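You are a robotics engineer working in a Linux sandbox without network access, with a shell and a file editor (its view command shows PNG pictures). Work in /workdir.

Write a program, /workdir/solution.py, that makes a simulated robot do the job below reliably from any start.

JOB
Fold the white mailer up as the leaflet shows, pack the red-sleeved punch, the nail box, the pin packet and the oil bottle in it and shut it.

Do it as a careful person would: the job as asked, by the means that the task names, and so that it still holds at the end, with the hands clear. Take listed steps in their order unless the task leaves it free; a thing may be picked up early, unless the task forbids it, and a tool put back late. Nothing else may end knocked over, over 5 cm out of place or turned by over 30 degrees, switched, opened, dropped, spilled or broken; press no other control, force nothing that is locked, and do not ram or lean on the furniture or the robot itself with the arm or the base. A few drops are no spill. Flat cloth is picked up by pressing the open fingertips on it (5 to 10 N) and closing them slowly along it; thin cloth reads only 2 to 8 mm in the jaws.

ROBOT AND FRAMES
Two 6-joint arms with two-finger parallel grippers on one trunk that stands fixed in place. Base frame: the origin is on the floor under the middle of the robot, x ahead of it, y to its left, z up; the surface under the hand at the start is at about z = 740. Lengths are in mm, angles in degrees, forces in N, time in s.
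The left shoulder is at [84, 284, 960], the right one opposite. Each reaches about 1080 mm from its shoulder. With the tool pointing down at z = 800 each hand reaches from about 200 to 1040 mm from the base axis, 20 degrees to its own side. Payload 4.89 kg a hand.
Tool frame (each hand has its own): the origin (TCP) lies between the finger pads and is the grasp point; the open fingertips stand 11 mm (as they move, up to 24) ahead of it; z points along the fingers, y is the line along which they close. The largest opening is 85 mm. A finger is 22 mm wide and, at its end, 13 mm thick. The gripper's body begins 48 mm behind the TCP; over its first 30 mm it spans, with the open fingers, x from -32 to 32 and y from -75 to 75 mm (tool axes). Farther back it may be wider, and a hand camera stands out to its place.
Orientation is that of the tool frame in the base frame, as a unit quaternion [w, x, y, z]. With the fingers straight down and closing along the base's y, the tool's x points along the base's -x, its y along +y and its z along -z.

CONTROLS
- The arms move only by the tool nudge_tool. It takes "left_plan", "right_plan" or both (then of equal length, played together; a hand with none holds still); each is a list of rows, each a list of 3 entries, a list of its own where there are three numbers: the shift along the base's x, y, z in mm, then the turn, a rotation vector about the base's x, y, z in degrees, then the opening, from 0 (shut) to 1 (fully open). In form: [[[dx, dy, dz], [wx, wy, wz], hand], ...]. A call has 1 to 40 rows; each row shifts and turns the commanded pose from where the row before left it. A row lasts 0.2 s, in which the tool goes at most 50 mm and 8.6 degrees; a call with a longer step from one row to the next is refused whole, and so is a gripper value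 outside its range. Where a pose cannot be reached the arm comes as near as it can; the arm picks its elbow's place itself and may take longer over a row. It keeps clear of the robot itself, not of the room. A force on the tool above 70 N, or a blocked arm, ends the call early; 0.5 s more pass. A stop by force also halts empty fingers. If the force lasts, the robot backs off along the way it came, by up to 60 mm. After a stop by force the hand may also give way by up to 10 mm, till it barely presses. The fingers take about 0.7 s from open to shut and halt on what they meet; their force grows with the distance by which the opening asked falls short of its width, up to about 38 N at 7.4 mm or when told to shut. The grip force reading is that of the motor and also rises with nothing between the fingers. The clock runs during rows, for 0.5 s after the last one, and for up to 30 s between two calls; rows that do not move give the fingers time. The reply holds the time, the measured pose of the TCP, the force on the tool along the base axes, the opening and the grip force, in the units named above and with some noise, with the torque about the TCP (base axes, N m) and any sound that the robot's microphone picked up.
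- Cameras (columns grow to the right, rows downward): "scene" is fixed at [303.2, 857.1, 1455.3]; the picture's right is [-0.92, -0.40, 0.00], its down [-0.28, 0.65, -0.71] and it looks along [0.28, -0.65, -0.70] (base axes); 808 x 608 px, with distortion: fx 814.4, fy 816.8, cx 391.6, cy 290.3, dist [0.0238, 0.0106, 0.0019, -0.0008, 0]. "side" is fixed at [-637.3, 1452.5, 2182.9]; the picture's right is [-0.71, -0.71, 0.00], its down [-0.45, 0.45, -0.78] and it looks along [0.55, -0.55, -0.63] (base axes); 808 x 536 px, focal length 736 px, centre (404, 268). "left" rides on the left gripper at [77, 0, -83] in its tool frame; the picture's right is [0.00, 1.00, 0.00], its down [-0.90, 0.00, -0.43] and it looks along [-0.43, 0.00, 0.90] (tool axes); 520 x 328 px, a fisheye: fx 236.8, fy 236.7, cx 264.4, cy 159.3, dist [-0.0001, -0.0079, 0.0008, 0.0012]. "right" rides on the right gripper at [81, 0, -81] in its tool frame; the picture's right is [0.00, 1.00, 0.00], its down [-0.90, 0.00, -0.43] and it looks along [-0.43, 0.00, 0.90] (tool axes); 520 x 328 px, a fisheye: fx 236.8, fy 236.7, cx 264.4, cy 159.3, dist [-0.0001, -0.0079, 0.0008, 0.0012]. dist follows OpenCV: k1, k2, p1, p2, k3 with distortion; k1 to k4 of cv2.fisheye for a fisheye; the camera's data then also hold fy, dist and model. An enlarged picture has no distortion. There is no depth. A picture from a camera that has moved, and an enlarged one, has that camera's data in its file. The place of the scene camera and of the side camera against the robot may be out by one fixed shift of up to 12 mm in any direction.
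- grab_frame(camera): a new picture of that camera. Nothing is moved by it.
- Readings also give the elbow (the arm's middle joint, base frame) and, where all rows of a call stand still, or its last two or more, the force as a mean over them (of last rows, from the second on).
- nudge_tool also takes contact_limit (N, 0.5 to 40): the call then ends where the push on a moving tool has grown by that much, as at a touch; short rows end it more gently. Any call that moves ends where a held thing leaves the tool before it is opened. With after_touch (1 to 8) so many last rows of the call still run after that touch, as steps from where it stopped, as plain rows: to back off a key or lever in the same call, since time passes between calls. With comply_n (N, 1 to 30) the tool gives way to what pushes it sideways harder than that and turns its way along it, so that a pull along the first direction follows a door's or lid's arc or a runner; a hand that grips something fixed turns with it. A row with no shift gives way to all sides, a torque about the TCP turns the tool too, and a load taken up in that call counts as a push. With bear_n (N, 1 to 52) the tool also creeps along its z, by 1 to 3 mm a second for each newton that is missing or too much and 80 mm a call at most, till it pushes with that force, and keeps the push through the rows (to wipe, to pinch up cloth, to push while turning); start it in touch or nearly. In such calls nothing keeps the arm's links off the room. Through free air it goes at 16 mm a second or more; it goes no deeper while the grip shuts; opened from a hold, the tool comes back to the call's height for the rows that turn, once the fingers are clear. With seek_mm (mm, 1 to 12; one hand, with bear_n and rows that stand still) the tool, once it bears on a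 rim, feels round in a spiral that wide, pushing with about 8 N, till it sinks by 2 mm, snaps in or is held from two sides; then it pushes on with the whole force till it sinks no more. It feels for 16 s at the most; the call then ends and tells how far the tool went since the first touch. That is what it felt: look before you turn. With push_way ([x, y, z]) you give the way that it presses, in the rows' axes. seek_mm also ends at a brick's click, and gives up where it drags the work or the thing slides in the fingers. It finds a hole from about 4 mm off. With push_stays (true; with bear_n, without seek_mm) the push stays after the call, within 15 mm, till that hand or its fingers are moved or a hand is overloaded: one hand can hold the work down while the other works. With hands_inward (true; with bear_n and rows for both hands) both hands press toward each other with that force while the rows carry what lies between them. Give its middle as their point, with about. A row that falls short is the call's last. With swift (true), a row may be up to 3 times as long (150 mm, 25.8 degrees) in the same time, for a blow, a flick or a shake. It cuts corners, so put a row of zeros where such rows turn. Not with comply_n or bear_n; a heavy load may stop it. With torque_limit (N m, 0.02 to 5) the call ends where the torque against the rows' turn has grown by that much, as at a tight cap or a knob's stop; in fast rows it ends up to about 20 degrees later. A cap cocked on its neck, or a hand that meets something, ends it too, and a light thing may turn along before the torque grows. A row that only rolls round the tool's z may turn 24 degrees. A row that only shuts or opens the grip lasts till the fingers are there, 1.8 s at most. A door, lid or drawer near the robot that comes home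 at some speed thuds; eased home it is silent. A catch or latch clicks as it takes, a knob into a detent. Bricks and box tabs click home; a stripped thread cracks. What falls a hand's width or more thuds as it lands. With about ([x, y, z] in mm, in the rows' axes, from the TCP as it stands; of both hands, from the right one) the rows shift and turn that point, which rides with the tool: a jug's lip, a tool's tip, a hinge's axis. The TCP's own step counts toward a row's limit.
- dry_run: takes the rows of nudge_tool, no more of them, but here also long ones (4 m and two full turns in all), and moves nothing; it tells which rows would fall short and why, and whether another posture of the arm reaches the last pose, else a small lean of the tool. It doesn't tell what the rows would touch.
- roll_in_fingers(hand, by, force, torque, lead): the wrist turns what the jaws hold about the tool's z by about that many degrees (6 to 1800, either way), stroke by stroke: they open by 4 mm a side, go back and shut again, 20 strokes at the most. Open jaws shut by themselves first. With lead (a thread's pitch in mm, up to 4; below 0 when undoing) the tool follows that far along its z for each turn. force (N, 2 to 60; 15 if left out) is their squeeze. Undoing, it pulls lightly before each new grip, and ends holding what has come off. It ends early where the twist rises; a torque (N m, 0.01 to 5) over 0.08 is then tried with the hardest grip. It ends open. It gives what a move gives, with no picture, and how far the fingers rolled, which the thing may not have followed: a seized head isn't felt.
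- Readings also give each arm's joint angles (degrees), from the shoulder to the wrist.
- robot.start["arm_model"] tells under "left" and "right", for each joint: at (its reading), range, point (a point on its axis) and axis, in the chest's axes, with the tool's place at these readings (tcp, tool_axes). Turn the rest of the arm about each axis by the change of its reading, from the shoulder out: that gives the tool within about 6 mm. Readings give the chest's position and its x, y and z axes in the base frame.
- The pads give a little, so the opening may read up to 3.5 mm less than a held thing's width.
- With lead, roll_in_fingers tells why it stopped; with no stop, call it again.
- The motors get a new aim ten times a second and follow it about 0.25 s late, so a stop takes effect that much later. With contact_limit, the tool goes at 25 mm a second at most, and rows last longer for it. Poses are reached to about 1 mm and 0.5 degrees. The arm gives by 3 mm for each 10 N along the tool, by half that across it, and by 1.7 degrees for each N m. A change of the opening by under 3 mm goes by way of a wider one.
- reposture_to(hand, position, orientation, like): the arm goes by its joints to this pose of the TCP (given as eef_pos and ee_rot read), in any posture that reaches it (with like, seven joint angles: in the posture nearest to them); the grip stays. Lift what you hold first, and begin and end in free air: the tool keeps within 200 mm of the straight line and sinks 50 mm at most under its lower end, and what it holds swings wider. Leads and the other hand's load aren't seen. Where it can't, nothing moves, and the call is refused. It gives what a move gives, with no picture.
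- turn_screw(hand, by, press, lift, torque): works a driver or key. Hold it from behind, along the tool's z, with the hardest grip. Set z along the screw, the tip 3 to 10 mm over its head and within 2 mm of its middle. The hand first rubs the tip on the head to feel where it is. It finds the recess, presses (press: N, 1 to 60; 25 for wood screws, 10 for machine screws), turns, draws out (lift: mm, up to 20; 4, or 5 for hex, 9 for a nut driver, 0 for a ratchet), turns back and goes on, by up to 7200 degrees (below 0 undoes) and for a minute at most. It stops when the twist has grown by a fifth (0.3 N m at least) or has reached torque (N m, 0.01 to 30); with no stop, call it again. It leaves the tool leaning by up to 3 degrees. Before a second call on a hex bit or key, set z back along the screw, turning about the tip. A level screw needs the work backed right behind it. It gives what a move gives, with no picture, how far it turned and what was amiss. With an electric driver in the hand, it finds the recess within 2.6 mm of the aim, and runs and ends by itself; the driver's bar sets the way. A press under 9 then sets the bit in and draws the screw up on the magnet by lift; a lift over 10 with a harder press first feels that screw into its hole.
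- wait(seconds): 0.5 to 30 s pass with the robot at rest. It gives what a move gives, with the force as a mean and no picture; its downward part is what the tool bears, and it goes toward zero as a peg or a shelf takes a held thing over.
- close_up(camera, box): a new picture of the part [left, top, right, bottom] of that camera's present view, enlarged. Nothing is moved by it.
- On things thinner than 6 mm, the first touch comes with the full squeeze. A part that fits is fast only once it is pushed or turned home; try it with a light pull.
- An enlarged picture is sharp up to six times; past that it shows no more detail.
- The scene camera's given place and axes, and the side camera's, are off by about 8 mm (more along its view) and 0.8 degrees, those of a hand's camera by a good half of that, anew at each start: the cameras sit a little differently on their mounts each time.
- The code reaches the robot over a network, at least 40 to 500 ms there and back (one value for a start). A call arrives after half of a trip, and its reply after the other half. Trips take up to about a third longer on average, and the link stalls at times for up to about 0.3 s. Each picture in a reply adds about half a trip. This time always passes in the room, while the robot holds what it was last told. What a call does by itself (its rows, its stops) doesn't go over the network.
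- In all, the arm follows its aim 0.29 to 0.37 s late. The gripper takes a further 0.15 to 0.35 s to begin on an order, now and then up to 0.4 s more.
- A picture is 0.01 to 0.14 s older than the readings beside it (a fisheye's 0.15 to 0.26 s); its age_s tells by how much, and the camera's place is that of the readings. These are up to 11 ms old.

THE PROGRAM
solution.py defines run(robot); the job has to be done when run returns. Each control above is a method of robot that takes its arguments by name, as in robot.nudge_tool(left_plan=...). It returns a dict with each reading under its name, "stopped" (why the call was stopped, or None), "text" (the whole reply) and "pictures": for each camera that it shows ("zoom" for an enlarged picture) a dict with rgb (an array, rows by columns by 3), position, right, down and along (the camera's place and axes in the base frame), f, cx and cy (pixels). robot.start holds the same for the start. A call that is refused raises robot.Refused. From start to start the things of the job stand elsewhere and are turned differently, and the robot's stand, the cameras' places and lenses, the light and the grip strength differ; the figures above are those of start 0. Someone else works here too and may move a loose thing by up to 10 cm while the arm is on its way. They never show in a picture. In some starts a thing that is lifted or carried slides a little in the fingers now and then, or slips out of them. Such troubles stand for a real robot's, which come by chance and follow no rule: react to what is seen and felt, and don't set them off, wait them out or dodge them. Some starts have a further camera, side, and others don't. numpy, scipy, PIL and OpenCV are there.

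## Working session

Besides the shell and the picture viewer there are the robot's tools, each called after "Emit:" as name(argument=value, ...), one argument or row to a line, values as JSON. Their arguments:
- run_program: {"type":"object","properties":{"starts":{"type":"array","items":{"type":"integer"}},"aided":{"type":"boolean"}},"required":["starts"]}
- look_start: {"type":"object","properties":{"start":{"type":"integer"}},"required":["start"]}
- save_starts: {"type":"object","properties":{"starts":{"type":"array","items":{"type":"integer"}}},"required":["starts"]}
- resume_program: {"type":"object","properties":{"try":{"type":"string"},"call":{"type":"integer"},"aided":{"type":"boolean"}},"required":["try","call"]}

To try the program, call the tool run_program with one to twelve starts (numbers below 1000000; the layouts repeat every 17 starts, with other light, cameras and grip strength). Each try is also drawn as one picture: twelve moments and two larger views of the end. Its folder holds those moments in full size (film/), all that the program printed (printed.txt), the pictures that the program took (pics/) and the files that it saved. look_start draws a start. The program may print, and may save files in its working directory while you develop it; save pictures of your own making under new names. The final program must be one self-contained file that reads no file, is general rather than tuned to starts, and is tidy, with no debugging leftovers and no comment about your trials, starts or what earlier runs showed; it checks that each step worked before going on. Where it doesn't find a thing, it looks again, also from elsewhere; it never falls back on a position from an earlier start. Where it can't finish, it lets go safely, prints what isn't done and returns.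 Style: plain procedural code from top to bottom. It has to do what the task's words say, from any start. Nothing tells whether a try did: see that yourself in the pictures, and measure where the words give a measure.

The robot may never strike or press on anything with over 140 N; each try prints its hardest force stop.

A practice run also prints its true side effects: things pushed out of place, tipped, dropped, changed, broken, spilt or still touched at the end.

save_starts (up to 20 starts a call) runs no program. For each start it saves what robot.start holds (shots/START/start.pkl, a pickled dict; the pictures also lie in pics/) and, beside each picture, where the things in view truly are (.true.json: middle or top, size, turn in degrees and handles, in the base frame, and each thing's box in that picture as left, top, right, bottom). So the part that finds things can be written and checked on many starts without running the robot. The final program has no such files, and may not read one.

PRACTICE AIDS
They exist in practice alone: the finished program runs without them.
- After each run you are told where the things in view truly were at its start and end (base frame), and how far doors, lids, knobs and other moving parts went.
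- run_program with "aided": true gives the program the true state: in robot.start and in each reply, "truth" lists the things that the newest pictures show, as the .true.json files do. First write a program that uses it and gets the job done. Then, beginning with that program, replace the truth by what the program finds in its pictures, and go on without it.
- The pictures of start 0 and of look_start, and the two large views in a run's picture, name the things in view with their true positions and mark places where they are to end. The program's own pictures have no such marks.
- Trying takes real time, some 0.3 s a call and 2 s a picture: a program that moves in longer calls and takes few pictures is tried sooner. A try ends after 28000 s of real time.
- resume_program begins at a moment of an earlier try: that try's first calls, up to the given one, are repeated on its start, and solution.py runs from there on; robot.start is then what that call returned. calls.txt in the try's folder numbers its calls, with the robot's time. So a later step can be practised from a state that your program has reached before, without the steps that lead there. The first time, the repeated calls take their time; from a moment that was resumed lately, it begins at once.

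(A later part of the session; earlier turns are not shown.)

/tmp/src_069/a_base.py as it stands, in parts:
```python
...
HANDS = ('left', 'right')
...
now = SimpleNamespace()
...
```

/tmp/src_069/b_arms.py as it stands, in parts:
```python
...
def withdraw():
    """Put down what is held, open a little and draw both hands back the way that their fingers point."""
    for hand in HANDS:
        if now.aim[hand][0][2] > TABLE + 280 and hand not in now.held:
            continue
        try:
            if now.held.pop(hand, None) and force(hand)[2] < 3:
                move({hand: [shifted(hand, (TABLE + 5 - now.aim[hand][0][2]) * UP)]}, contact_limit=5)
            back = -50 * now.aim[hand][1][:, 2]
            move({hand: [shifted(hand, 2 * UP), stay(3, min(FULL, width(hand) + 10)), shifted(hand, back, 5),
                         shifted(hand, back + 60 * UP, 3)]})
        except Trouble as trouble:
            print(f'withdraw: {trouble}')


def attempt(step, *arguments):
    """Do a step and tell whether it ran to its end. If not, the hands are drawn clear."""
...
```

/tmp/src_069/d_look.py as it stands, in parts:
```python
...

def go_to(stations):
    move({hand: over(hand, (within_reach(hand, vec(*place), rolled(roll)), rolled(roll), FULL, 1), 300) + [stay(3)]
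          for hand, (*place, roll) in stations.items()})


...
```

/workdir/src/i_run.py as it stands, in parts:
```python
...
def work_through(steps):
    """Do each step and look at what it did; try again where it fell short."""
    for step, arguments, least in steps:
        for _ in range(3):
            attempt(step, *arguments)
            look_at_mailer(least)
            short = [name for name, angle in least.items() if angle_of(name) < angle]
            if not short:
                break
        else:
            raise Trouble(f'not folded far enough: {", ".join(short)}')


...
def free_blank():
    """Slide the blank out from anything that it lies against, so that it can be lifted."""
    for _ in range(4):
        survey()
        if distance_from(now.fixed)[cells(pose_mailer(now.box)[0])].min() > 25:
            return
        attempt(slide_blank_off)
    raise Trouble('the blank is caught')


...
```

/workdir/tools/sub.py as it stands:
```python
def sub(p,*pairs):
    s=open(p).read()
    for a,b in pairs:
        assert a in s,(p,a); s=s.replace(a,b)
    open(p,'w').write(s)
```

View /workdir/v/s.png

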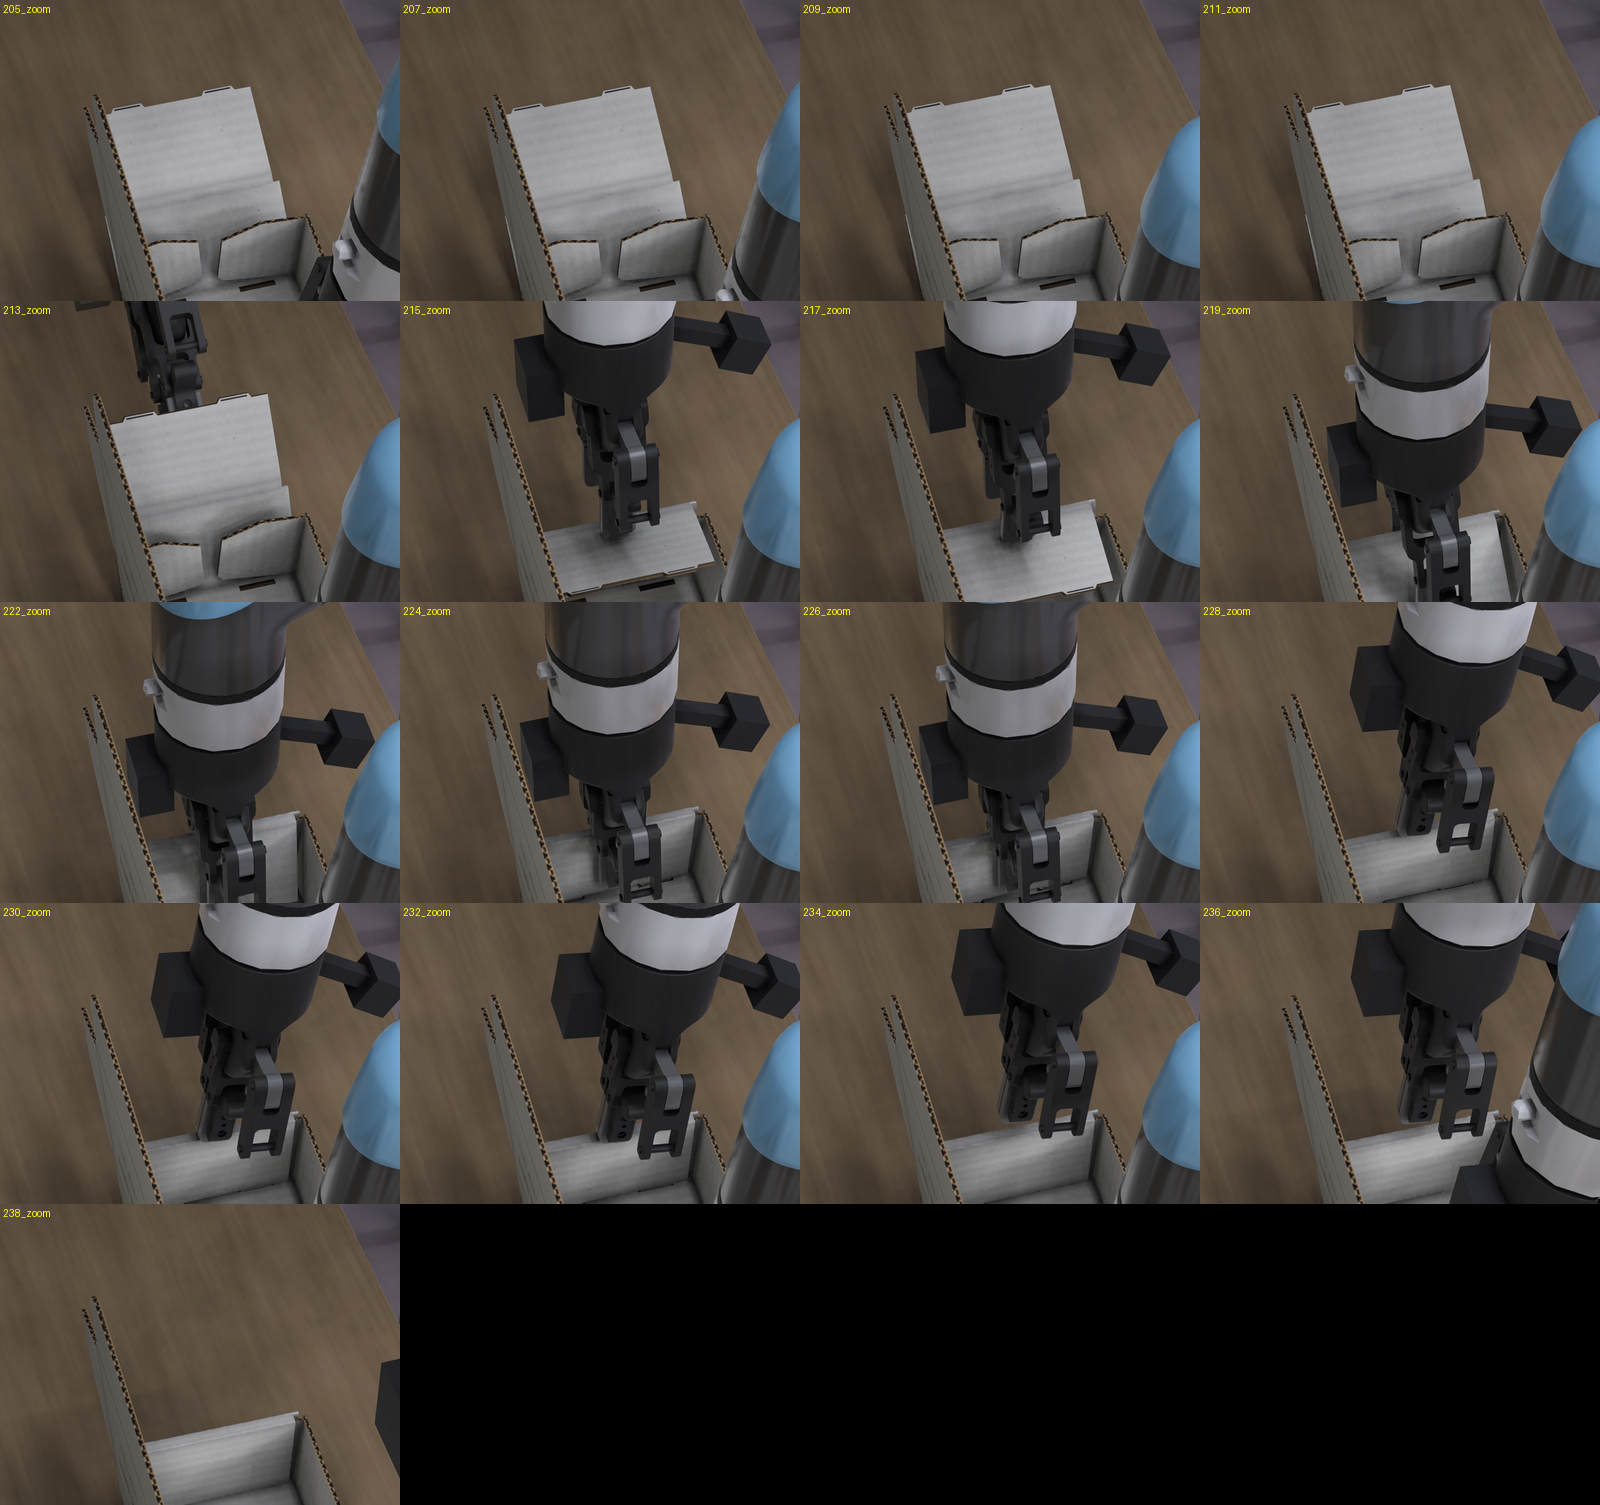

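```bash
cd /workdir && python3 - <<'E'
import sys; sys.path.insert(0,'tools')
from sub import sub
sub('src/b_arms.py',('''    """Put down what is held, open a little and draw both hands back the way that their fingers point."""
    for hand in HANDS:''','''    """Put down what is held, open a little and draw the hands back the way that their fingers point, a free one first."""
    for hand in sorted(HANDS, key=lambda hand: hand in now.held):'''))
sub('src/d_look.py',("    go_to(stations)\n    return [snap","    attempt(go_to, stations)\n    return [snap"))
sub('src/i_run.py',("        for _ in range(3):\n            attempt(step","        for _ in range(4):\n            attempt(step"))
E
./mk2 src/dev.py; cat sm; cat v/layouts.txt | cut -c1-220
```

```text
1660 solution.py
#!/bin/bash
# short summary of runs: only unusual lines
cd /workdir; for d in runs/$1*; do echo "== $d"; grep -E "PRINT|\*|NONE|False|Traceback|Error" $d/log.txt | grep -v "heard: click" | grep -v "[0-9]  hardest press" | cut -c1-${2:-170}; grep -c "heard: click" $d/log.txt | tr '\n' ' '; echo "clicks; looks $(grep -c ' look at' $d/log.txt); $(grep ' look at' $d/log.txt | tail -1 | cut -c1-150)"; done
0 L [689.7, 396.4, 1002.4] R [608.6, -108.8, 995.4] chest [-0.9, -0.5, 960.5] [ 303.2  857.1 1455.3]
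     white mailer [538.0, 71.0, 741.0] [216.0, 118.0, 3.0] -113.0
     white mailer inside [542.0, 69.0, 743.0] [172.0, 91.0] -113.0
     red-sleeved punch [611.0, -285.0, 762.0] [150.0, 32.0, 32.0] 160.0
     punch rest [610.0, -286.0, 745.0] [170.0, 48.0, 10.0] 160.0
     nail box [792.0, 189.0, 751.0] [70.0, 42.0, 22.0] 33.0
     pin packet [483.0, 318.0, 749.0] [55.0, 36.0, 18.0] -45.0
     oil bottle [539.0, 434.0, 749.0] [72.0, 32.0, 18.0] -44.0
     leaflet [796.0, 475.0, 873.0] [420.0, 193.0, 265.0] -84.0
     others []
1 L [594.7, 387.1, 1079.8] R [547.2, -124.1, 1035.8] chest [-0.2, 1.0, 959.4] [  66.1  823.7 1440.8]
     white mailer [602.0, 94.0, 746.0] [216.0, 118.0, 3.0] -121.0
     white mailer inside [606.0, 92.0, 748.0] [172.0, 91.0] -121.0
     red-sleeved punch [618.0, -274.0, 762.0] [150.0, 32.0, 32.0] -29.0
     punch rest [619.0, -273.0, 745.0] [170.0, 48.0, 10.0] -29.0
     nail box [431.0, 204.0, 751.0] [70.0, 42.0, 22.0] 145.0
     pin packet [575.0, 490.0, 749.0] [55.0, 36.0, 18.0] -137.0
     oil bottle [489.0, 351.0, 749.0] [72.0, 32.0, 18.0] 92.0
     leaflet [780.0, 513.0, 873.0] [420.0, 193.0, 265.0] -92.0
     others []
2 L [567.6, 302.7, 1032.2] R [668.6, -233.0, 1039.5] chest [-0.1, 0.3, 959.4] [ 276.6 -423.  1686.1]
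     white mailer [568.0, -81.0, 741.0] [216.0, 118.0, 3.0] -38.0
     white mailer inside [571.0, -78.0, 743.0] [172.0, 91.0] -38.0
     red-sleeved punch [537.0, -304.0, 762.0] [150.0, 32.0, 32.0] -52.0
     punch rest [538.0, -304.0, 745.0] [170.0, 48.0, 10.0] -52.0
     nail box [597.0, 319.0, 751.0] [70.0, 42.0, 22.0] 25.0
     pin packet [578.0, 204.0, 749.0] [55.0, 36.0, 18.0] -97.0
     oil bottle [486.0, 246.0, 749.0] [72.0, 32.0, 18.0] -30.0
     leaflet [817.0, 471.0, 873.0] [420.0, 193.0, 265.0] -88.0
     others []
3 L [650.3, 371.1, 991.6] R [569.4, -233.3, 1020.4] chest [-0.8, 0.1, 959.6] [  76.3  695.3 1435.6]
     white mailer [609.0, -106.0, 741.0] [216.0, 118.0, 3.0] 57.0
     white mailer inside [606.0, -104.0, 743.0] [172.0, 91.0] 57.0
     red-sleeved punch [500.0, -408.0, 762.0] [150.0, 32.0, 32.0] 121.0
     punch rest [499.0, -409.0, 745.0] [170.0, 48.0, 10.0] 121.0
     nail box [612.0, 369.0, 751.0] [70.0, 42.0, 22.0] -141.0
     pin packet [507.0, 263.0, 749.0] [55.0, 36.0, 18.0] -53.0
     oil bottle [622.0, 265.0, 749.0] [72.0, 32.0, 18.0] -92.0
     leaflet [855.0, 369.0, 873.0] [420.0, 193.0, 265.0] -82.0
     others []
4 L [537.6, 265.3, 1011.0] R [516.5, -220.4, 1027.7] chest [-0.1, 0.9, 960.0] [ 797.   614.9 1668. ]
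     white mailer [575.0, -139.0, 741.0] [216.0, 118.0, 3.0] -86.0
     white mailer inside [579.0, -139.0, 743.0] [172.0, 91.0] -86.0
     red-sleeved punch [576.0, -459.0, 762.0] [150.0, 32.0, 32.0] -48.0
     nail box [560.0, 330.0, 751.0] [70.0, 42.0, 22.0] -100.0
     pin packet [723.0, 122.0, 749.0] [55.0, 36.0, 18.0] 125.0
     oil bottle [718.0, 273.0, 749.0] [72.0, 32.0, 18.0] 101.0
     others []
5 L [635.5, 397.3, 1012.1] R [529.6, -181.8, 1062.2] chest [-0.5, 0.2, 959.9] [ 194.2  803.2 1492.6]
     white mailer [765.0, -58.0, 741.0] [216.0, 118.0, 3.0] 18.0
     white mailer inside [764.0, -54.0, 743.0] [172.0, 91.0] 18.0
     red-sleeved punch [647.0, -373.0, 762.0] [150.0, 32.0, 32.0] -21.0
     punch rest [648.0, -372.0, 745.0] [170.0, 48.0, 10.0] -21.0
     nail box [509.0, 237.0, 751.0] [70.0, 42.0, 22.0] 95.0
     pin packet [745.0, 347.0, 749.0] [55.0, 36.0, 18.0] -129.0
     oil bottle [661.0, 384.0, 749.0] [72.0, 32.0, 18.0] 90.0
     leaflet [929.0, 444.0, 873.0] [420.0, 193.0, 265.0] -86.0
     others []
6 L [636.3, 460.0, 1005.1] R [620.9, -208.1, 992.2] chest [0.2, -1.1, 959.9] [ -43.7 1526.  1804.2]
     white mailer [721.0, 20.0, 741.0] [216.0, 118.0, 3.0] 53.0
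     white mailer inside [718.0, 23.0, 743.0] [172.0, 91.0] 53.0
     red-sleeved punch [632.0, -284.0, 762.0] [150.0, 32.0, 32.0] -137.0
     punch rest [633.0, -285.0, 745.0] [170.0, 48.0, 10.0] -137.0
     nail box [631.0, 357.0, 751.0] [70.0, 42.0, 22.0] -156.0
     pin packet [772.0, 376.0, 749.0] [55.0, 36.0, 18.0] 119.0
     oil bottle [528.0, 281.0, 749.0] [72.0, 32.0, 18.0] -168.0
     leaflet [939.0, 500.0, 873.0] [420.0, 193.0, 265.0] -90.0
     others []
7 L [668.8, 247.8, 1060.3] R [647.4, -332.5, 989.4] chest [0.7, 0.0, 958.6] [ 243.2  741.8 1452. ]
     white mailer [715.0, -142.0, 749.0] [216.0, 118.0, 3.0] -27.0
     white mailer inside [717.0, -138.0, 750.0] [172.0, 91.0] -27.0
     red-sleeved punch [681.0, -409.0, 762.0] [150.0, 32.0, 32.0] -45.0
     punch rest [682.0, -408.0, 745.0] [170.0, 48.0, 10.0] -45.0
     nail box [522.0, 158.0, 751.0] [70.0, 42.0, 22.0] 0.0
     pin packet [633.0, 157.0, 749.0] [55.0, 36.0, 18.0] -138.0
     oil bottle [448.0, 82.0, 749.0] [72.0, 32.0, 18.0] 87.0
     leaflet [858.0, 354.0, 873.0] [420.0, 193.0, 265.0] -87.0
     others []
8 L [550.9, 264.2, 976.4] R [652.4, -281.7, 1059.4] chest [-0.8, -0.1, 959.6] [ 165.  -615.1 1391.5]
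     white mailer [770.0, -105.0, 742.0] [216.0, 118.0, 3.0] -43.0
     white mailer inside [773.0, -102.0, 743.0] [172.0, 91.0] -43.0
     red-sleeved punch [691.0, -367.0, 762.0] [150.0, 32.0, 32.0] -76.0
     punch rest [692.0, -367.0, 745.0] [170.0, 48.0, 10.0] -76.0
     nail box [575.0, 330.0, 751.0] [70.0, 42.0, 22.0] 53.0
     pin packet [575.0, 185.0, 749.0] [55.0, 36.0, 18.0] 125.0
     oil bottle [680.0, 142.0, 749.0] [72.0, 32.0, 18.0] -89.0
     others []
9 L [663.0, 284.6, 1062.5] R [646.6, -232.5, 990.2] chest [0.3, 0.9, 960.1] [ 177.1  839.1 1415.7]
     white mailer [771.0, -9.0, 741.0] [216.0, 118.0, 3.0] 92.0
     white mailer inside [767.0, -9.0, 743.0] [172.0, 91.0] 92.0
     red-sleeved punch [738.0, -389.0, 762.0] [150.0, 32.0, 32.0] 136.0
     punch rest [737.0, -390.0, 745.0] [170.0, 48.0, 10.0] 136.0
     nail box [563.0, 348.0, 751.0] [70.0, 42.0, 22.0] 82.0
     pin packet [558.0, 196.0, 749.0] [55.0, 36.0, 18.0] -115.0
     oil bottle [663.0, 365.0, 749.0] [72.0, 32.0, 18.0] -120.0
     others []
10 L [550.4, 371.8, 1060.4] R [691.8, -243.7, 1006.0] chest [-0.5, -0.7, 959.3] [  83.1  683.5 1425.4]
     white mailer [650.0, -16.0, 743.0] [216.0, 118.0, 3.0] -44.0
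     white mailer inside [653.0, -13.0, 745.0] [172.0, 91.0] -44.0
     red-sleeved punch [500.0, -309.0, 762.0] [150.0, 32.0, 32.0] 8.0
     punch rest [500.0, -308.0, 745.0] [170.0, 48.0, 10.0] 8.0
     nail box [463.0, 291.0, 751.0] [70.0, 42.0, 22.0] 98.0
     pin packet [528.0, 397.0, 749.0] [55.0, 36.0, 18.0] -179.0
     oil bottle [644.0, 333.0, 749.0] [72.0, 32.0, 18.0] -32.0
     leaflet [844.0, 379.0, 873.0] [420.0, 193.0, 265.0] -91.0
     others []
11 L [644.5, 389.8, 973.3] R [521.7, -202.9, 1078.4] chest [-0.3, 0.2, 960.0] [   5.9  676.7 1490.6]
     white mailer [475.0, -44.0, 741.0] [216.0, 118.0, 3.0] -97.0
     white mailer inside [479.0, -44.0, 743.0] [172.0, 91.0] -97.0
     red-sleeved punch [605.0, -391.0, 762.0] [150.0, 32.0, 32.0] -13.0
     nail box [427.0, 222.0, 751.0] [70.0, 42.0, 22.0] -10.0
     pin packet [646.0, 170.0, 749.0] [55.0, 36.0, 18.0] -161.0
     oil bottle [475.0, 308.0, 749.0] [72.0, 32.0, 18.0] 102.0
     leaflet [830.0, 364.0, 873.0] [420.0, 193.0, 265.0] -89.0
     others ['blacked spacer tube']
12 L [663.3, 272.0, 1076.4] R [511.7, -231.0, 1078.6] chest [0.4, 0.5, 960.0] [ 852.6 -531.6 1672.4]
     white mailer [706.0, -139.0, 741.0] [216.0, 118.0, 3.0] 145.0
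     white mailer inside [704.0, -142.0, 743.0] [172.0, 91.0] 145.0
     red-sleeved punch [604.0, -452.0, 762.0] [150.0, 32.0, 32.0] -14.0
     nail box [468.0, 220.0, 751.0] [70.0, 42.0, 22.0] 148.0
     pin packet [640.0, 320.0, 749.0] [55.0, 36.0, 18.0] -161.0
     oil bottle [572.0, 220.0, 749.0] [72.0, 32.0, 18.0] -25.0
     leaflet [883.0, 281.0, 873.0] [420.0, 193.0, 265.0] -90.0
     others []
13 L [682.7, 422.6, 1039.6] R [546.1, -124.3, 983.4] chest [0.4, -0.4, 960.5] [ 893.3 -566.6 1524.2]
     white mailer [678.0, -26.0, 741.0] [216.0, 118.0, 3.0] -70.0
     white mailer inside [682.0, -25.0, 743.0] [172.0, 91.0] -70.0
     red-sleeved punch [560.0, -279.0, 762.0] [150.0, 32.0, 32.0] -135.0
     punch rest [560.0, -279.0, 745.0] [170.0, 48.0, 10.0] -135.0
     nail box [677.0, 343.0, 751.0] [70.0, 42.0, 22.0] 31.0
     pin packet [753.0, 247.0, 749.0] [55.0, 36.0, 18.0] 126.0
     oil bottle [860.0, 235.0, 749.0] [72.0, 32.0, 18.0] 138.0
     leaflet [934.0, 509.0, 873.0] [420.0, 193.0, 265.0] -91.0
     others []
14 L [618.5, 519.7, 1037.2] R [558.1, -60.6, 1071.8] chest [-0.1, 0.0, 960.4] [-159.2 1381.4 1959.3]
     white mailer [602.0, 27.0, 741.0] [216.0, 118.0, 3.0] -40.0
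     white mailer inside [604.0, 31.0, 743.0] [172.0, 91.0] -40.0
     red-sleeved punch [613.0, -372.0, 762.0] [150.0, 32.0, 32.0] -65.0
     nail box [410.0, 448.0, 751.0] [70.0, 42.0, 22.0] -79.0
     pin packet [527.0, 266.0, 749.0] [55.0, 36.0, 18.0] 161.0
     oil bottle [535.0, 406.0, 749.0] [72.0, 32.0, 18.0] 92.0
     leaflet [773.0, 508.0, 873.0] [420.0, 193.0, 265.0] -95.0
     others ['blacked spacer tube']
15 L [712.4, 241.4, 985.2] R [543.6, -301.3, 992.2] chest [0.6, -0.9, 960.2] [ 283.5  752.7 1498.4]
     white mailer [673.0, -43.0, 743.0] [216.0, 118.0, 3.0] -116.0
     white mailer inside [676.0, -45.0, 745.0] [172.0, 91.0] -116.0
     red-sleeved punch [755.0, -332.0, 762.0] [150.0, 32.0, 32.0] 172.0
     nail box [452.0, 122.0, 751.0] [70.0, 42.0, 22.0] -111.0
     pin packet [527.0, 29.0, 749.0] [55.0, 36.0, 18.0] 101.0
     oil bottle [641.0, 225.0, 749.0] [72.0, 32.0, 18.0] 2.0
     leaflet [861.0, 334.0, 873.0] [420.0, 193.0, 265.0] -89.0
     others []
16 L [605.7, 289.6, 1037.8] R [621.3, -243.5, 985.8] chest [0.9, 0.1, 959.7] [  59.6  936.2 1800.7]
     white mailer [506.0, -86.0, 741.0] [216.0, 118.0, 3.0] -67.0
     white mailer inside [509.0, -84.0, 743.0] [172.0, 91.0] -67.0
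     red-sleeved punch [573.0, -408.0, 762.0] [150.0, 32.0, 32.0] -114.0
     punch rest [574.0, -408.0, 745.0] [170.0, 48.0, 10.0] -114.0
     nail box [398.0, 194.0, 751.0] [70.0, 42.0, 22.0] -166.0
     pin packet [508.0, 255.0, 749.0] [55.0, 36.0, 18.0] 179.0
     oil bottle [634.0, 204.0, 749.0] [72.0, 32.0, 18.0] -35.0
     leaflet [839.0, 350.0, 873.0] [420.0, 193.0, 265.0] -90.0
     others []
```

Emit:
run_program(
  starts=[19,21,26,28,33,18,24,25,29,30,31],
  aided=true,
)

```text
start 19: the program ran to its end; ended at 838 s after 296 calls; force stops 0; side effects: none; picture: runs/072_start19/film.png
truly, at the start (base frame, mm): white mailer middle [568.0, -81.0, 741.0], turned -38.0 degrees; red-sleeved punch middle [537.0, -304.0, 762.0], turned -52.0 degrees; white mailer inside top [571.0, -78.0, 743.0], turned -38.0 degrees; nail box middle [597.0, 319.0, 751.0], turned 25.0 degrees; pin packet middle [578.0, 204.0, 749.0], turned -97.0 degrees; oil bottle middle [486.0, 246.0, 749.0], turned -30.0 degrees; leaflet middle [817.0, 471.0, 873.0], turned -88.0 degrees; white mailer front wall middle [514.0, -151.0, 741.0], turned to 0.0 degrees (shut 90.0, open 0.0); white mailer right front ear middle [618.0, -231.0, 741.0], turned to -0.0 degrees (shut 90.0, open 0.0); punch rest middle [538.0, -304.0, 745.0], turned -52.0 degrees; white mailer right outer wall middle [678.0, -166.0, 741.0], turned to -0.0 degrees (shut 90.0, open 0.0); white mailer left front ear middle [411.0, -70.0, 741.0], turned to -0.0 degrees (shut 90.0, open 0.0); white mailer right wall top middle [705.0, -187.0, 741.0], turned to 0.0 degrees (shut 90.0, open 0.0); white mailer back wall middle [624.0, -10.0, 741.0], turned to -0.0 degrees (shut 90.0,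 open 0.0); white mailer left outer wall middle [459.0, 5.0, 741.0], turned to -0.0 degrees (shut 90.0, open 0.0); white mailer right inner wall middle [731.0, -208.0, 741.0], turned to 0.0 degrees (shut 90.0, open 0.0)
truly, at the end (base frame, mm): white mailer middle [582.0, 31.0, 741.0], turned -96.0 degrees; red-sleeved punch middle [542.0, 36.0, 759.0], turned 84.0 degrees; white mailer inside top [586.0, 30.0, 743.0], turned -96.0 degrees; nail box middle [605.0, 97.0, 754.0], turned -6.0 degrees; pin packet middle [607.0, 45.0, 752.0], turned -10.0 degrees; oil bottle middle [596.0, -12.0, 752.0], turned -6.0 degrees; white mailer right lid wing middle [586.0, -75.0, 848.0], turned to 69.1 degrees (shut 90.0, open 0.0); white mailer tuck flap middle [583.0, 31.0, 933.0], turned to 0.9 degrees (shut 90.0, open 0.0); white mailer left lid wing middle [608.0, 132.0, 848.0], turned to 72.8 degrees (shut 90.0, open 0.0); white mailer right wall top middle [571.0, -74.0, 803.0], turned to 89.9 degrees (shut 90.0, open 0.0); white mailer left wall top middle [594.0, 135.0, 803.0], turned to 87.2 degrees (shut 90.0, open 0.0); white mailer lid middle [617.0, 27.0, 855.0], turned to 22.1 degrees (shut 90.0, open 0.0); white mailer left front ear middle [559.0, 139.0, 773.0], turned to 89.5 degrees (shut 90.0, open 0.0); white mailer right outer wall middle [570.0, -77.0, 772.0], turned to 89.5 degrees (shut 90.0, open 0.0); white mailer right front ear middle [536.0, -70.0, 773.0], turned to 89.5 degrees (shut 90.0, open 0.0); white mailer right inner wall middle [571.0, -70.0, 773.0], turned to 89.4 degrees (shut 90.0, open 0.0)
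truly, parts that move: white mailer front wall turns from 90 (shut) to 0 (open) degrees: 0 at the start, 0 to 0 on the way, 0 at the end; white mailer right front ear turns from 90 (shut) to 0 (open) degrees: -0 at the start, -0 to -0 on the way, -0 at the end; white mailer right outer wall turns from 90 (shut) to 0 (open) degrees: -0 at the start, -0 to -0 on the way, -0 at the end; white mailer left front ear turns from 90 (shut) to 0 (open) degrees: -0 at the start, -0 to -0 on the way, 0 at the end; white mailer right wall top turns from 90 (shut) to 0 (open) degrees: 0 at the start, 0 to 0 on the way, 0 at the end; white mailer back wall turns from 90 (shut) to 0 (open) degrees: -0 at the start, -0 to -0 on the way, 0 at the end; white mailer left outer wall turns from 90 (shut) to 0 (open) degrees: -0 at the start, -0 to -0 on the way, 0 at the end; white mailer right inner wall turns from 90 (shut) to 0 (open) degrees: 0 at the start, 0 to 0 on the way, 0 at the end
fold_wings: the left hand missed its wing
fold_wings: the left hand missed its wing
fold_wings: the left hand missed its wing
Stopped because not folded far enough: left wing. Not done: shutting the lid.

start 21: the program ran to its end; ended at 841 s after 287 calls; force stops 0; side effects: none; picture: runs/072_start21/film.png
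truly, at the start (base frame, mm): white mailer middle [575.0, -139.0, 741.0], turned -85.0 degrees; red-sleeved punch middle [576.0, -459.0, 762.0], turned -48.0 degrees; white mailer inside top [579.0, -139.0, 743.0], turned -85.0 degrees; nail box middle [560.0, 331.0, 751.0], turned -100.0 degrees; pin packet middle [723.0, 122.0, 749.0], turned 125.0 degrees; oil bottle middle [718.0, 273.0, 749.0], turned 101.0 degrees; white mailer right inner wall middle [591.0, -345.0, 741.0], turned to 0.0 degrees (shut 90.0, open 0.0); white mailer right wall top middle [589.0, -311.0, 741.0], turned to 0.0 degrees (shut 90.0, open 0.0); white mailer right outer wall middle [586.0, -278.0, 741.0], turned to -0.0 degrees (shut 90.0, open 0.0); leaflet middle [887.0, 364.0, 873.0], turned -89.0 degrees; white mailer right back ear middle [673.0, -263.0, 741.0], turned to 0.0 degrees (shut 90.0, open 0.0); white mailer right front ear middle [498.0, -277.0, 741.0], turned to -0.0 degrees (shut 90.0, open 0.0); punch rest middle [577.0, -458.0, 745.0], turned -48.0 degrees; white mailer right lid wing middle [762.0, -244.0, 741.0], turned to 0.0 degrees (shut 90.0, open 0.0); white mailer back wall middle [665.0, -132.0, 741.0], turned to -0.0 degrees (shut 90.0, open 0.0); white mailer front wall middle [486.0, -146.0, 741.0], turned to 0.0 degrees (shut 90.0, open 0.0)
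truly, at the end (base frame, mm): white mailer middle [576.0, 19.0, 741.0], turned -95.0 degrees; red-sleeved punch middle [538.0, 21.0, 759.0], turned 84.0 degrees; white mailer inside top [580.0, 19.0, 743.0], turned -95.0 degrees; nail box middle [598.0, 83.0, 754.0], turned 174.0 degrees; pin packet middle [596.0, 33.0, 752.0], turned 175.0 degrees; oil bottle middle [589.0, -23.0, 752.0], turned 176.0 degrees; white mailer right lid wing middle [581.0, -86.0, 848.0], turned to 72.3 degrees (shut 90.0, open 0.0); white mailer tuck flap middle [579.0, 19.0, 933.0], turned to 0.9 degrees (shut 90.0, open 0.0); white mailer left lid wing middle [602.0, 122.0, 848.0], turned to 70.1 degrees (shut 90.0, open 0.0); white mailer right wall top middle [566.0, -86.0, 803.0], turned to 85.7 degrees (shut 90.0, open 0.0); white mailer left wall top middle [586.0, 124.0, 803.0], turned to 87.8 degrees (shut 90.0, open 0.0); white mailer lid middle [611.0, 16.0, 856.0], turned to 21.4 degrees (shut 90.0, open 0.0); white mailer left front ear middle [551.0, 127.0, 773.0], turned to 89.5 degrees (shut 90.0, open 0.0); white mailer right outer wall middle [566.0, -89.0, 772.0], turned to 89.5 degrees (shut 90.0, open 0.0); white mailer right front ear middle [531.0, -82.0, 773.0], turned to 89.5 degrees (shut 90.0, open 0.0); white mailer left outer wall middle [586.0, 127.0, 772.0], turned to 89.5 degrees (shut 90.0, open 0.0)
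truly, parts that move: white mailer right inner wall turns from 90 (shut) to 0 (open) degrees: 0 at the start, 0 to 0 on the way, 0 at the end; white mailer right wall top turns from 90 (shut) to 0 (open) degrees: 0 at the start, 0 to 0 on the way, 0 at the end; white mailer right outer wall turns from 90 (shut) to 0 (open) degrees: -0 at the start, -0 to -0 on the way, 0 at the end; white mailer right back ear turns from 90 (shut) to 0 (open) degrees: 0 at the start, 0 to 0 on the way, 0 at the end; white mailer right front ear turns from 90 (shut) to 0 (open) degrees: -0 at the start, -0 to -0 on the way, 0 at the end; white mailer right lid wing turns from 90 (shut) to 0 (open) degrees: 0 at the start, 0 to 0 on the way, 0 at the end; white mailer back wall turns from 90 (shut) to 0 (open) degrees: -0 at the start, -0 to -0 on the way, 0 at the end; white mailer front wall turns from 90 (shut) to 0 (open) degrees: 0 at the start, 0 to 0 on the way, 0 at the end
fetch: the left hand missed the nail box
fold_wings: the left hand missed its wing
fold_wings: the left hand missed its wing
fold_wings: the left hand missed its wing
Stopped because not folded far enough: lid, left wing. Not done: shutting the lid.

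start 26: the program ran to its end; ended at 770 s after 264 calls; force stops 0; side effects: none; picture: runs/072_start26/film.png
truly, at the start (base frame, mm): white mailer middle [771.0, -9.0, 741.0], turned 92.0 degrees; red-sleeved punch middle [738.0, -389.0, 762.0], turned 136.0 degrees; white mailer inside top [767.0, -9.0, 743.0], turned 92.0 degrees; nail box middle [563.0, 348.0, 751.0], turned 82.0 degrees; pin packet middle [558.0, 196.0, 749.0], turned -115.0 degrees; oil bottle middle [663.0, 365.0, 749.0], turned -120.0 degrees; white mailer left lid wing middle [597.0, -135.0, 741.0], turned to 0.0 degrees (shut 90.0, open 0.0); white mailer left back ear middle [687.0, -143.0, 741.0], turned to 0.0 degrees (shut 90.0, open 0.0); white mailer tuck flap middle [509.0, -18.0, 741.0], turned to -0.0 degrees (shut 90.0, open 0.0); white mailer lid middle [593.0, -15.0, 741.0], turned to -0.0 degrees (shut 90.0, open 0.0); white mailer right inner wall middle [763.0, 197.0, 741.0], turned to 0.0 degrees (shut 90.0, open 0.0); leaflet middle [933.0, 441.0, 873.0], turned -90.0 degrees; white mailer back wall middle [681.0, -12.0, 741.0], turned to -0.0 degrees (shut 90.0, open 0.0); white mailer right wall top middle [764.0, 164.0, 741.0], turned to 0.0 degrees (shut 90.0, open 0.0); white mailer left inner wall middle [778.0, -215.0, 741.0], turned to 0.0 degrees (shut 90.0, open 0.0); white mailer left wall top middle [777.0, -182.0, 741.0], turned to 0.0 degrees (shut 90.0, open 0.0)
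truly, at the end (base frame, mm): white mailer middle [582.0, -18.0, 741.0], turned -90.0 degrees; red-sleeved punch middle [553.0, -24.0, 759.0], turned -89.0 degrees; white mailer inside top [586.0, -18.0, 743.0], turned -90.0 degrees; nail box middle [604.0, 47.0, 754.0], turned 0.0 degrees; pin packet middle [607.0, -1.0, 752.0], turned -180.0 degrees; oil bottle middle [603.0, -57.0, 752.0], turned -179.0 degrees; white mailer right wall top middle [583.0, -123.0, 803.0], turned to 90.4 degrees (shut 90.0, open 0.0); white mailer left wall top middle [582.0, 88.0, 803.0], turned to 89.9 degrees (shut 90.0, open 0.0); white mailer right front ear middle [547.0, -123.0, 773.0], turned to 89.5 degrees (shut 90.0, open 0.0); white mailer left front ear middle [546.0, 87.0, 773.0], turned to 89.5 degrees (shut 90.0, open 0.0); white mailer right lid wing middle [583.0, -115.0, 778.0], turned to 89.0 degrees (shut 90.0, open 0.0); white mailer left lid wing middle [582.0, 80.0, 778.0], turned to 89.0 degrees (shut 90.0, open 0.0); white mailer right outer wall middle [583.0, -126.0, 772.0], turned to 89.5 degrees (shut 90.0, open 0.0); white mailer left outer wall middle [582.0, 91.0, 772.0], turned to 89.5 degrees (shut 90.0, open 0.0); white mailer right inner wall middle [583.0, -119.0, 772.0], turned to 89.0 degrees (shut 90.0, open 0.0); white mailer left inner wall middle [582.0, 84.0, 773.0], turned to 89.5 degrees (shut 90.0, open 0.0)
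truly, parts that move: white mailer left lid wing turns from 90 (shut) to 0 (open) degrees: 0 at the start, 0 to 0 on the way, 0 at the end; white mailer left back ear turns from 90 (shut) to 0 (open) degrees: 0 at the start, 0 to 0 on the way, 0 at the end; white mailer tuck flap turns from 90 (shut) to 0 (open) degrees: -0 at the start, -0 to -0 on the way, -0 at the end; white mailer lid turns from 90 (shut) to 0 (open) degrees: -0 at the start, -0 to -0 on the way, -0 at the end; white mailer right inner wall turns from 90 (shut) to 0 (open) degrees: 0 at the start, 0 to 0 on the way, -0 at the end; white mailer back wall turns from 90 (shut) to 0 (open) degrees: -0 at the start, -0 to -0 on the way, 0 at the end; white mailer right wall top turns from 90 (shut) to 0 (open) degrees: 0 at the start, 0 to 0 on the way, -0 at the end; white mailer left inner wall turns from 90 (shut) to 0 (open) degrees: 0 at the start, 0 to 0 on the way, 0 at the end
fetch: the left hand lost its hold
The mailer is folded, packed and shut.

start 28: the program ran to its end; ended at 861 s after 293 calls; force stops 0; side effects: none; picture: runs/072_start28/film.png
truly, at the start (base frame, mm): white mailer middle [475.0, -44.0, 741.0], turned -97.0 degrees; red-sleeved punch middle [605.0, -391.0, 762.0], turned -13.0 degrees; white mailer inside top [479.0, -44.0, 743.0], turned -97.0 degrees; nail box middle [427.0, 222.0, 751.0], turned -10.0 degrees; pin packet middle [646.0, 170.0, 749.0], turned -161.0 degrees; oil bottle middle [475.0, 308.0, 749.0], turned 102.0 degrees; leaflet middle [830.0, 364.0, 873.0], turned -89.0 degrees; white mailer right lid wing middle [637.0, -184.0, 741.0], turned to 0.0 degrees (shut 90.0, open 0.0); white mailer right back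 ear middle [546.0, -185.0, 741.0], turned to 0.0 degrees (shut 90.0, open 0.0); punch rest middle [605.0, -390.0, 745.0], turned -13.0 degrees; white mailer tuck flap middle [735.0, -76.0, 741.0], turned to -0.0 degrees (shut 90.0, open 0.0); white mailer lid middle [651.0, -65.0, 741.0], turned to -0.0 degrees (shut 90.0, open 0.0); white mailer back wall middle [564.0, -55.0, 741.0], turned to -0.0 degrees (shut 90.0, open 0.0); white mailer right wall top middle [454.0, -215.0, 741.0], turned to 0.0 degrees (shut 90.0, open 0.0); white mailer right inner wall middle [450.0, -248.0, 741.0], turned to 0.0 degrees (shut 90.0, open 0.0); white mailer right outer wall middle [458.0, -182.0, 741.0], turned to -0.0 degrees (shut 90.0, open 0.0)
truly, at the end (base frame, mm): white mailer middle [596.0, 29.0, 741.0], turned -92.0 degrees; red-sleeved punch middle [559.0, 33.0, 759.0], turned 87.0 degrees; white mailer inside top [600.0, 29.0, 743.0], turned -92.0 degrees; nail box middle [615.0, 94.0, 754.0], turned -2.0 degrees; pin packet middle [620.0, 43.0, 752.0], turned 178.0 degrees; oil bottle middle [612.0, -13.0, 752.0], turned 178.0 degrees; white mailer left wall top middle [599.0, 134.0, 802.0], turned to 93.7 degrees (shut 90.0, open 0.0); white mailer right wall top middle [593.0, -76.0, 802.0], turned to 93.7 degrees (shut 90.0, open 0.0); white mailer left front ear middle [564.0, 135.0, 773.0], turned to 89.5 degrees (shut 90.0, open 0.0); white mailer left lid wing middle [599.0, 126.0, 778.0], turned to 89.0 degrees (shut 90.0, open 0.0); white mailer left outer wall middle [599.0, 137.0, 772.0], turned to 89.6 degrees (shut 90.0, open 0.0); white mailer right front ear middle [558.0, -75.0, 773.0], turned to 89.5 degrees (shut 90.0, open 0.0); white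 mailer right lid wing middle [594.0, -69.0, 778.0], turned to 88.9 degrees (shut 90.0, open 0.0); white mailer right outer wall middle [593.0, -80.0, 772.0], turned to 89.6 degrees (shut 90.0, open 0.0); white mailer left inner wall middle [599.0, 130.0, 772.0], turned to 85.7 degrees (shut 90.0, open 0.0); white mailer right inner wall middle [593.0, -72.0, 772.0], turned to 85.7 degrees (shut 90.0, open 0.0)
truly, parts that move: white mailer right lid wing turns from 90 (shut) to 0 (open) degrees: 0 at the start, 0 to 0 on the way, 0 at the end; white mailer right back ear turns from 90 (shut) to 0 (open) degrees: 0 at the start, 0 to 0 on the way, 0 at the end; white mailer tuck flap turns from 90 (shut) to 0 (open) degrees: -0 at the start, -0 to -0 on the way, -0 at the end; white mailer lid turns from 90 (shut) to 0 (open) degrees: -0 at the start, -0 to -0 on the way, -0 at the end; white mailer back wall turns from 90 (shut) to 0 (open) degrees: -0 at the start, -0 to -0 on the way, 0 at the end; white mailer right wall top turns from 90 (shut) to 0 (open) degrees: 0 at the start, 0 to 0 on the way, -0 at the end; white mailer right inner wall turns from 90 (shut) to 0 (open) degrees: 0 at the start, 0 to 0 on the way, -0 at the end; white mailer right outer wall turns from 90 (shut) to 0 (open) degrees: -0 at the start, -0 to -0 on the way, 0 at the end
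fetch: the left hand missed the pin packet
The mailer is folded, packed and shut.

start 33: the program ran to its end; ended at 949 s after 291 calls; force stops 0; side effects: none; picture: runs/072_start33/film.png
truly, at the start (base frame, mm): white mailer middle [506.0, -86.0, 741.0], turned -67.0 degrees; red-sleeved punch middle [573.0, -408.0, 762.0], turned -114.0 degrees; white mailer inside top [509.0, -84.0, 743.0], turned -67.0 degrees; nail box middle [398.0, 194.0, 751.0], turned -166.0 degrees; pin packet middle [508.0, 255.0, 749.0], turned 179.0 degrees; oil bottle middle [634.0, 204.0, 749.0], turned -35.0 degrees; white mailer left back ear middle [537.0, 69.0, 741.0], turned to 0.0 degrees (shut 90.0, open 0.0); white mailer left inner wall middle [426.0, 105.0, 741.0], turned to 0.0 degrees (shut 90.0, open 0.0); white mailer left lid wing middle [624.0, 93.0, 741.0], turned to 0.0 degrees (shut 90.0, open 0.0); white mailer left wall top middle [439.0, 74.0, 741.0], turned to 0.0 degrees (shut 90.0, open 0.0); white mailer right outer wall middle [559.0, -214.0, 741.0], turned to 0.0 degrees (shut 90.0, open 0.0); white mailer right wall top middle [572.0, -245.0, 741.0], turned to 0.0 degrees (shut 90.0, open 0.0); white mailer right back ear middle [637.0, -173.0, 741.0], turned to 0.0 degrees (shut 90.0, open 0.0); white mailer left outer wall middle [452.0, 43.0, 741.0], turned to -0.0 degrees (shut 90.0, open 0.0); white mailer right inner wall middle [585.0, -276.0, 741.0], turned to 0.0 degrees (shut 90.0, open 0.0); white mailer right front ear middle [474.0, -241.0, 741.0], turned to -0.0 degrees (shut 90.0, open 0.0)
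truly, at the end (base frame, mm): white mailer middle [597.0, 15.0, 741.0], turned -106.0 degrees; red-sleeved punch middle [557.0, 22.0, 759.0], turned -106.0 degrees; white mailer inside top [601.0, 14.0, 743.0], turned -106.0 degrees; nail box middle [633.0, 73.0, 754.0], turned -15.0 degrees; pin packet middle [620.0, 25.0, 752.0], turned 162.0 degrees; oil bottle middle [600.0, -28.0, 752.0], turned -16.0 degrees; white mailer right lid wing middle [584.0, -97.0, 849.0], turned to 52.2 degrees (shut 90.0, open 0.0); white mailer tuck flap middle [598.0, 15.0, 932.0], turned to 0.9 degrees (shut 90.0, open 0.0); white mailer left lid wing middle [641.0, 113.0, 848.0], turned to 65.2 degrees (shut 90.0, open 0.0); white mailer right wall top middle [568.0, -86.0, 802.0], turned to 93.2 degrees (shut 90.0, open 0.0); white mailer left wall top middle [626.0, 116.0, 802.0], turned to 91.6 degrees (shut 90.0, open 0.0); white mailer lid middle [631.0, 5.0, 855.0], turned to 22.7 degrees (shut 90.0, open 0.0); white mailer right outer wall middle [567.0, -89.0, 772.0], turned to 89.6 degrees (shut 90.0, open 0.0); white mailer left front ear middle [592.0, 126.0, 773.0], turned to 89.5 degrees (shut 90.0, open 0.0); white mailer right inner wall middle [569.0, -83.0, 772.0], turned to 86.2 degrees (shut 90.0, open 0.0); white mailer right front ear middle [535.0, -77.0, 773.0], turned to 89.5 degrees (shut 90.0, open 0.0)
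truly, parts that move: white mailer left back ear turns from 90 (shut) to 0 (open) degrees: 0 at the start, 0 to 0 on the way, 0 at the end; white mailer left inner wall turns from 90 (shut) to 0 (open) degrees: 0 at the start, 0 to 0 on the way, 0 at the end; white mailer left lid wing turns from 90 (shut) to 0 (open) degrees: 0 at the start, 0 to 0 on the way, 0 at the end; white mailer left wall top turns from 90 (shut) to 0 (open) degrees: 0 at the start, 0 to 0 on the way, 0 at the end; white mailer right outer wall turns from 90 (shut) to 0 (open) degrees: 0 at the start, 0 to 0 on the way, 0 at the end; white mailer right wall top turns from 90 (shut) to 0 (open) degrees: 0 at the start, 0 to 0 on the way, -0 at the end; white mailer right back ear turns from 90 (shut) to 0 (open) degrees: 0 at the start, 0 to 0 on the way, 0 at the end; white mailer left outer wall turns from 90 (shut) to 0 (open) degrees: -0 at the start, -0 to -0 on the way, -0 at the end
shift_thing: the left hand lost its hold
fold_wings: the left hand missed its wing
fold_wings: the left hand missed its wing
fold_wings: the left hand missed its wing
Stopped because not folded far enough: left wing, right wing. Not done: shutting the lid.

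start 18: the program ran to its end; ended at 963 s after 302 calls; force stops 0; side effects: none; picture: runs/072_start18/film.png
truly, at the start (base frame, mm): white mailer middle [603.0, 94.0, 746.0], turned -121.0 degrees; red-sleeved punch middle [618.0, -274.0, 762.0], turned -29.0 degrees; white mailer inside top [606.0, 92.0, 748.0], turned -121.0 degrees; nail box middle [431.0, 204.0, 751.0], turned 145.0 degrees; pin packet middle [575.0, 490.0, 749.0], turned -137.0 degrees; oil bottle middle [489.0, 351.0, 749.0], turned 92.0 degrees; leaflet middle [780.0, 513.0, 873.0], turned -92.0 degrees; white mailer right back ear middle [611.0, -64.0, 750.0], turned to -0.0 degrees (shut 90.0, open 0.0); white mailer right outer wall middle [531.0, -26.0, 746.0], turned to -0.6 degrees (shut 90.0, open 0.0); white mailer right wall top middle [514.0, -55.0, 746.0], turned to 0.2 degrees (shut 90.0, open 0.0); white mailer right inner wall middle [497.0, -83.0, 746.0], turned to 0.3 degrees (shut 90.0, open 0.0); white mailer right front ear middle [460.0, 26.0, 742.0], turned to 0.5 degrees (shut 90.0, open 0.0); white mailer right lid wing middle [694.0, -100.0, 750.0], turned to -0.0 degrees (shut 90.0, open 0.0); white mailer back wall middle [679.0, 48.0, 750.0], turned to -2.7 degrees (shut 90.0, open 0.0); white mailer left inner wall middle [708.0, 271.0, 746.0], turned to 1.6 degrees (shut 90.0, open 0.0); white mailer left front ear middle [594.0, 252.0, 742.0], turned to 0.3 degrees (shut 90.0, open 0.0)
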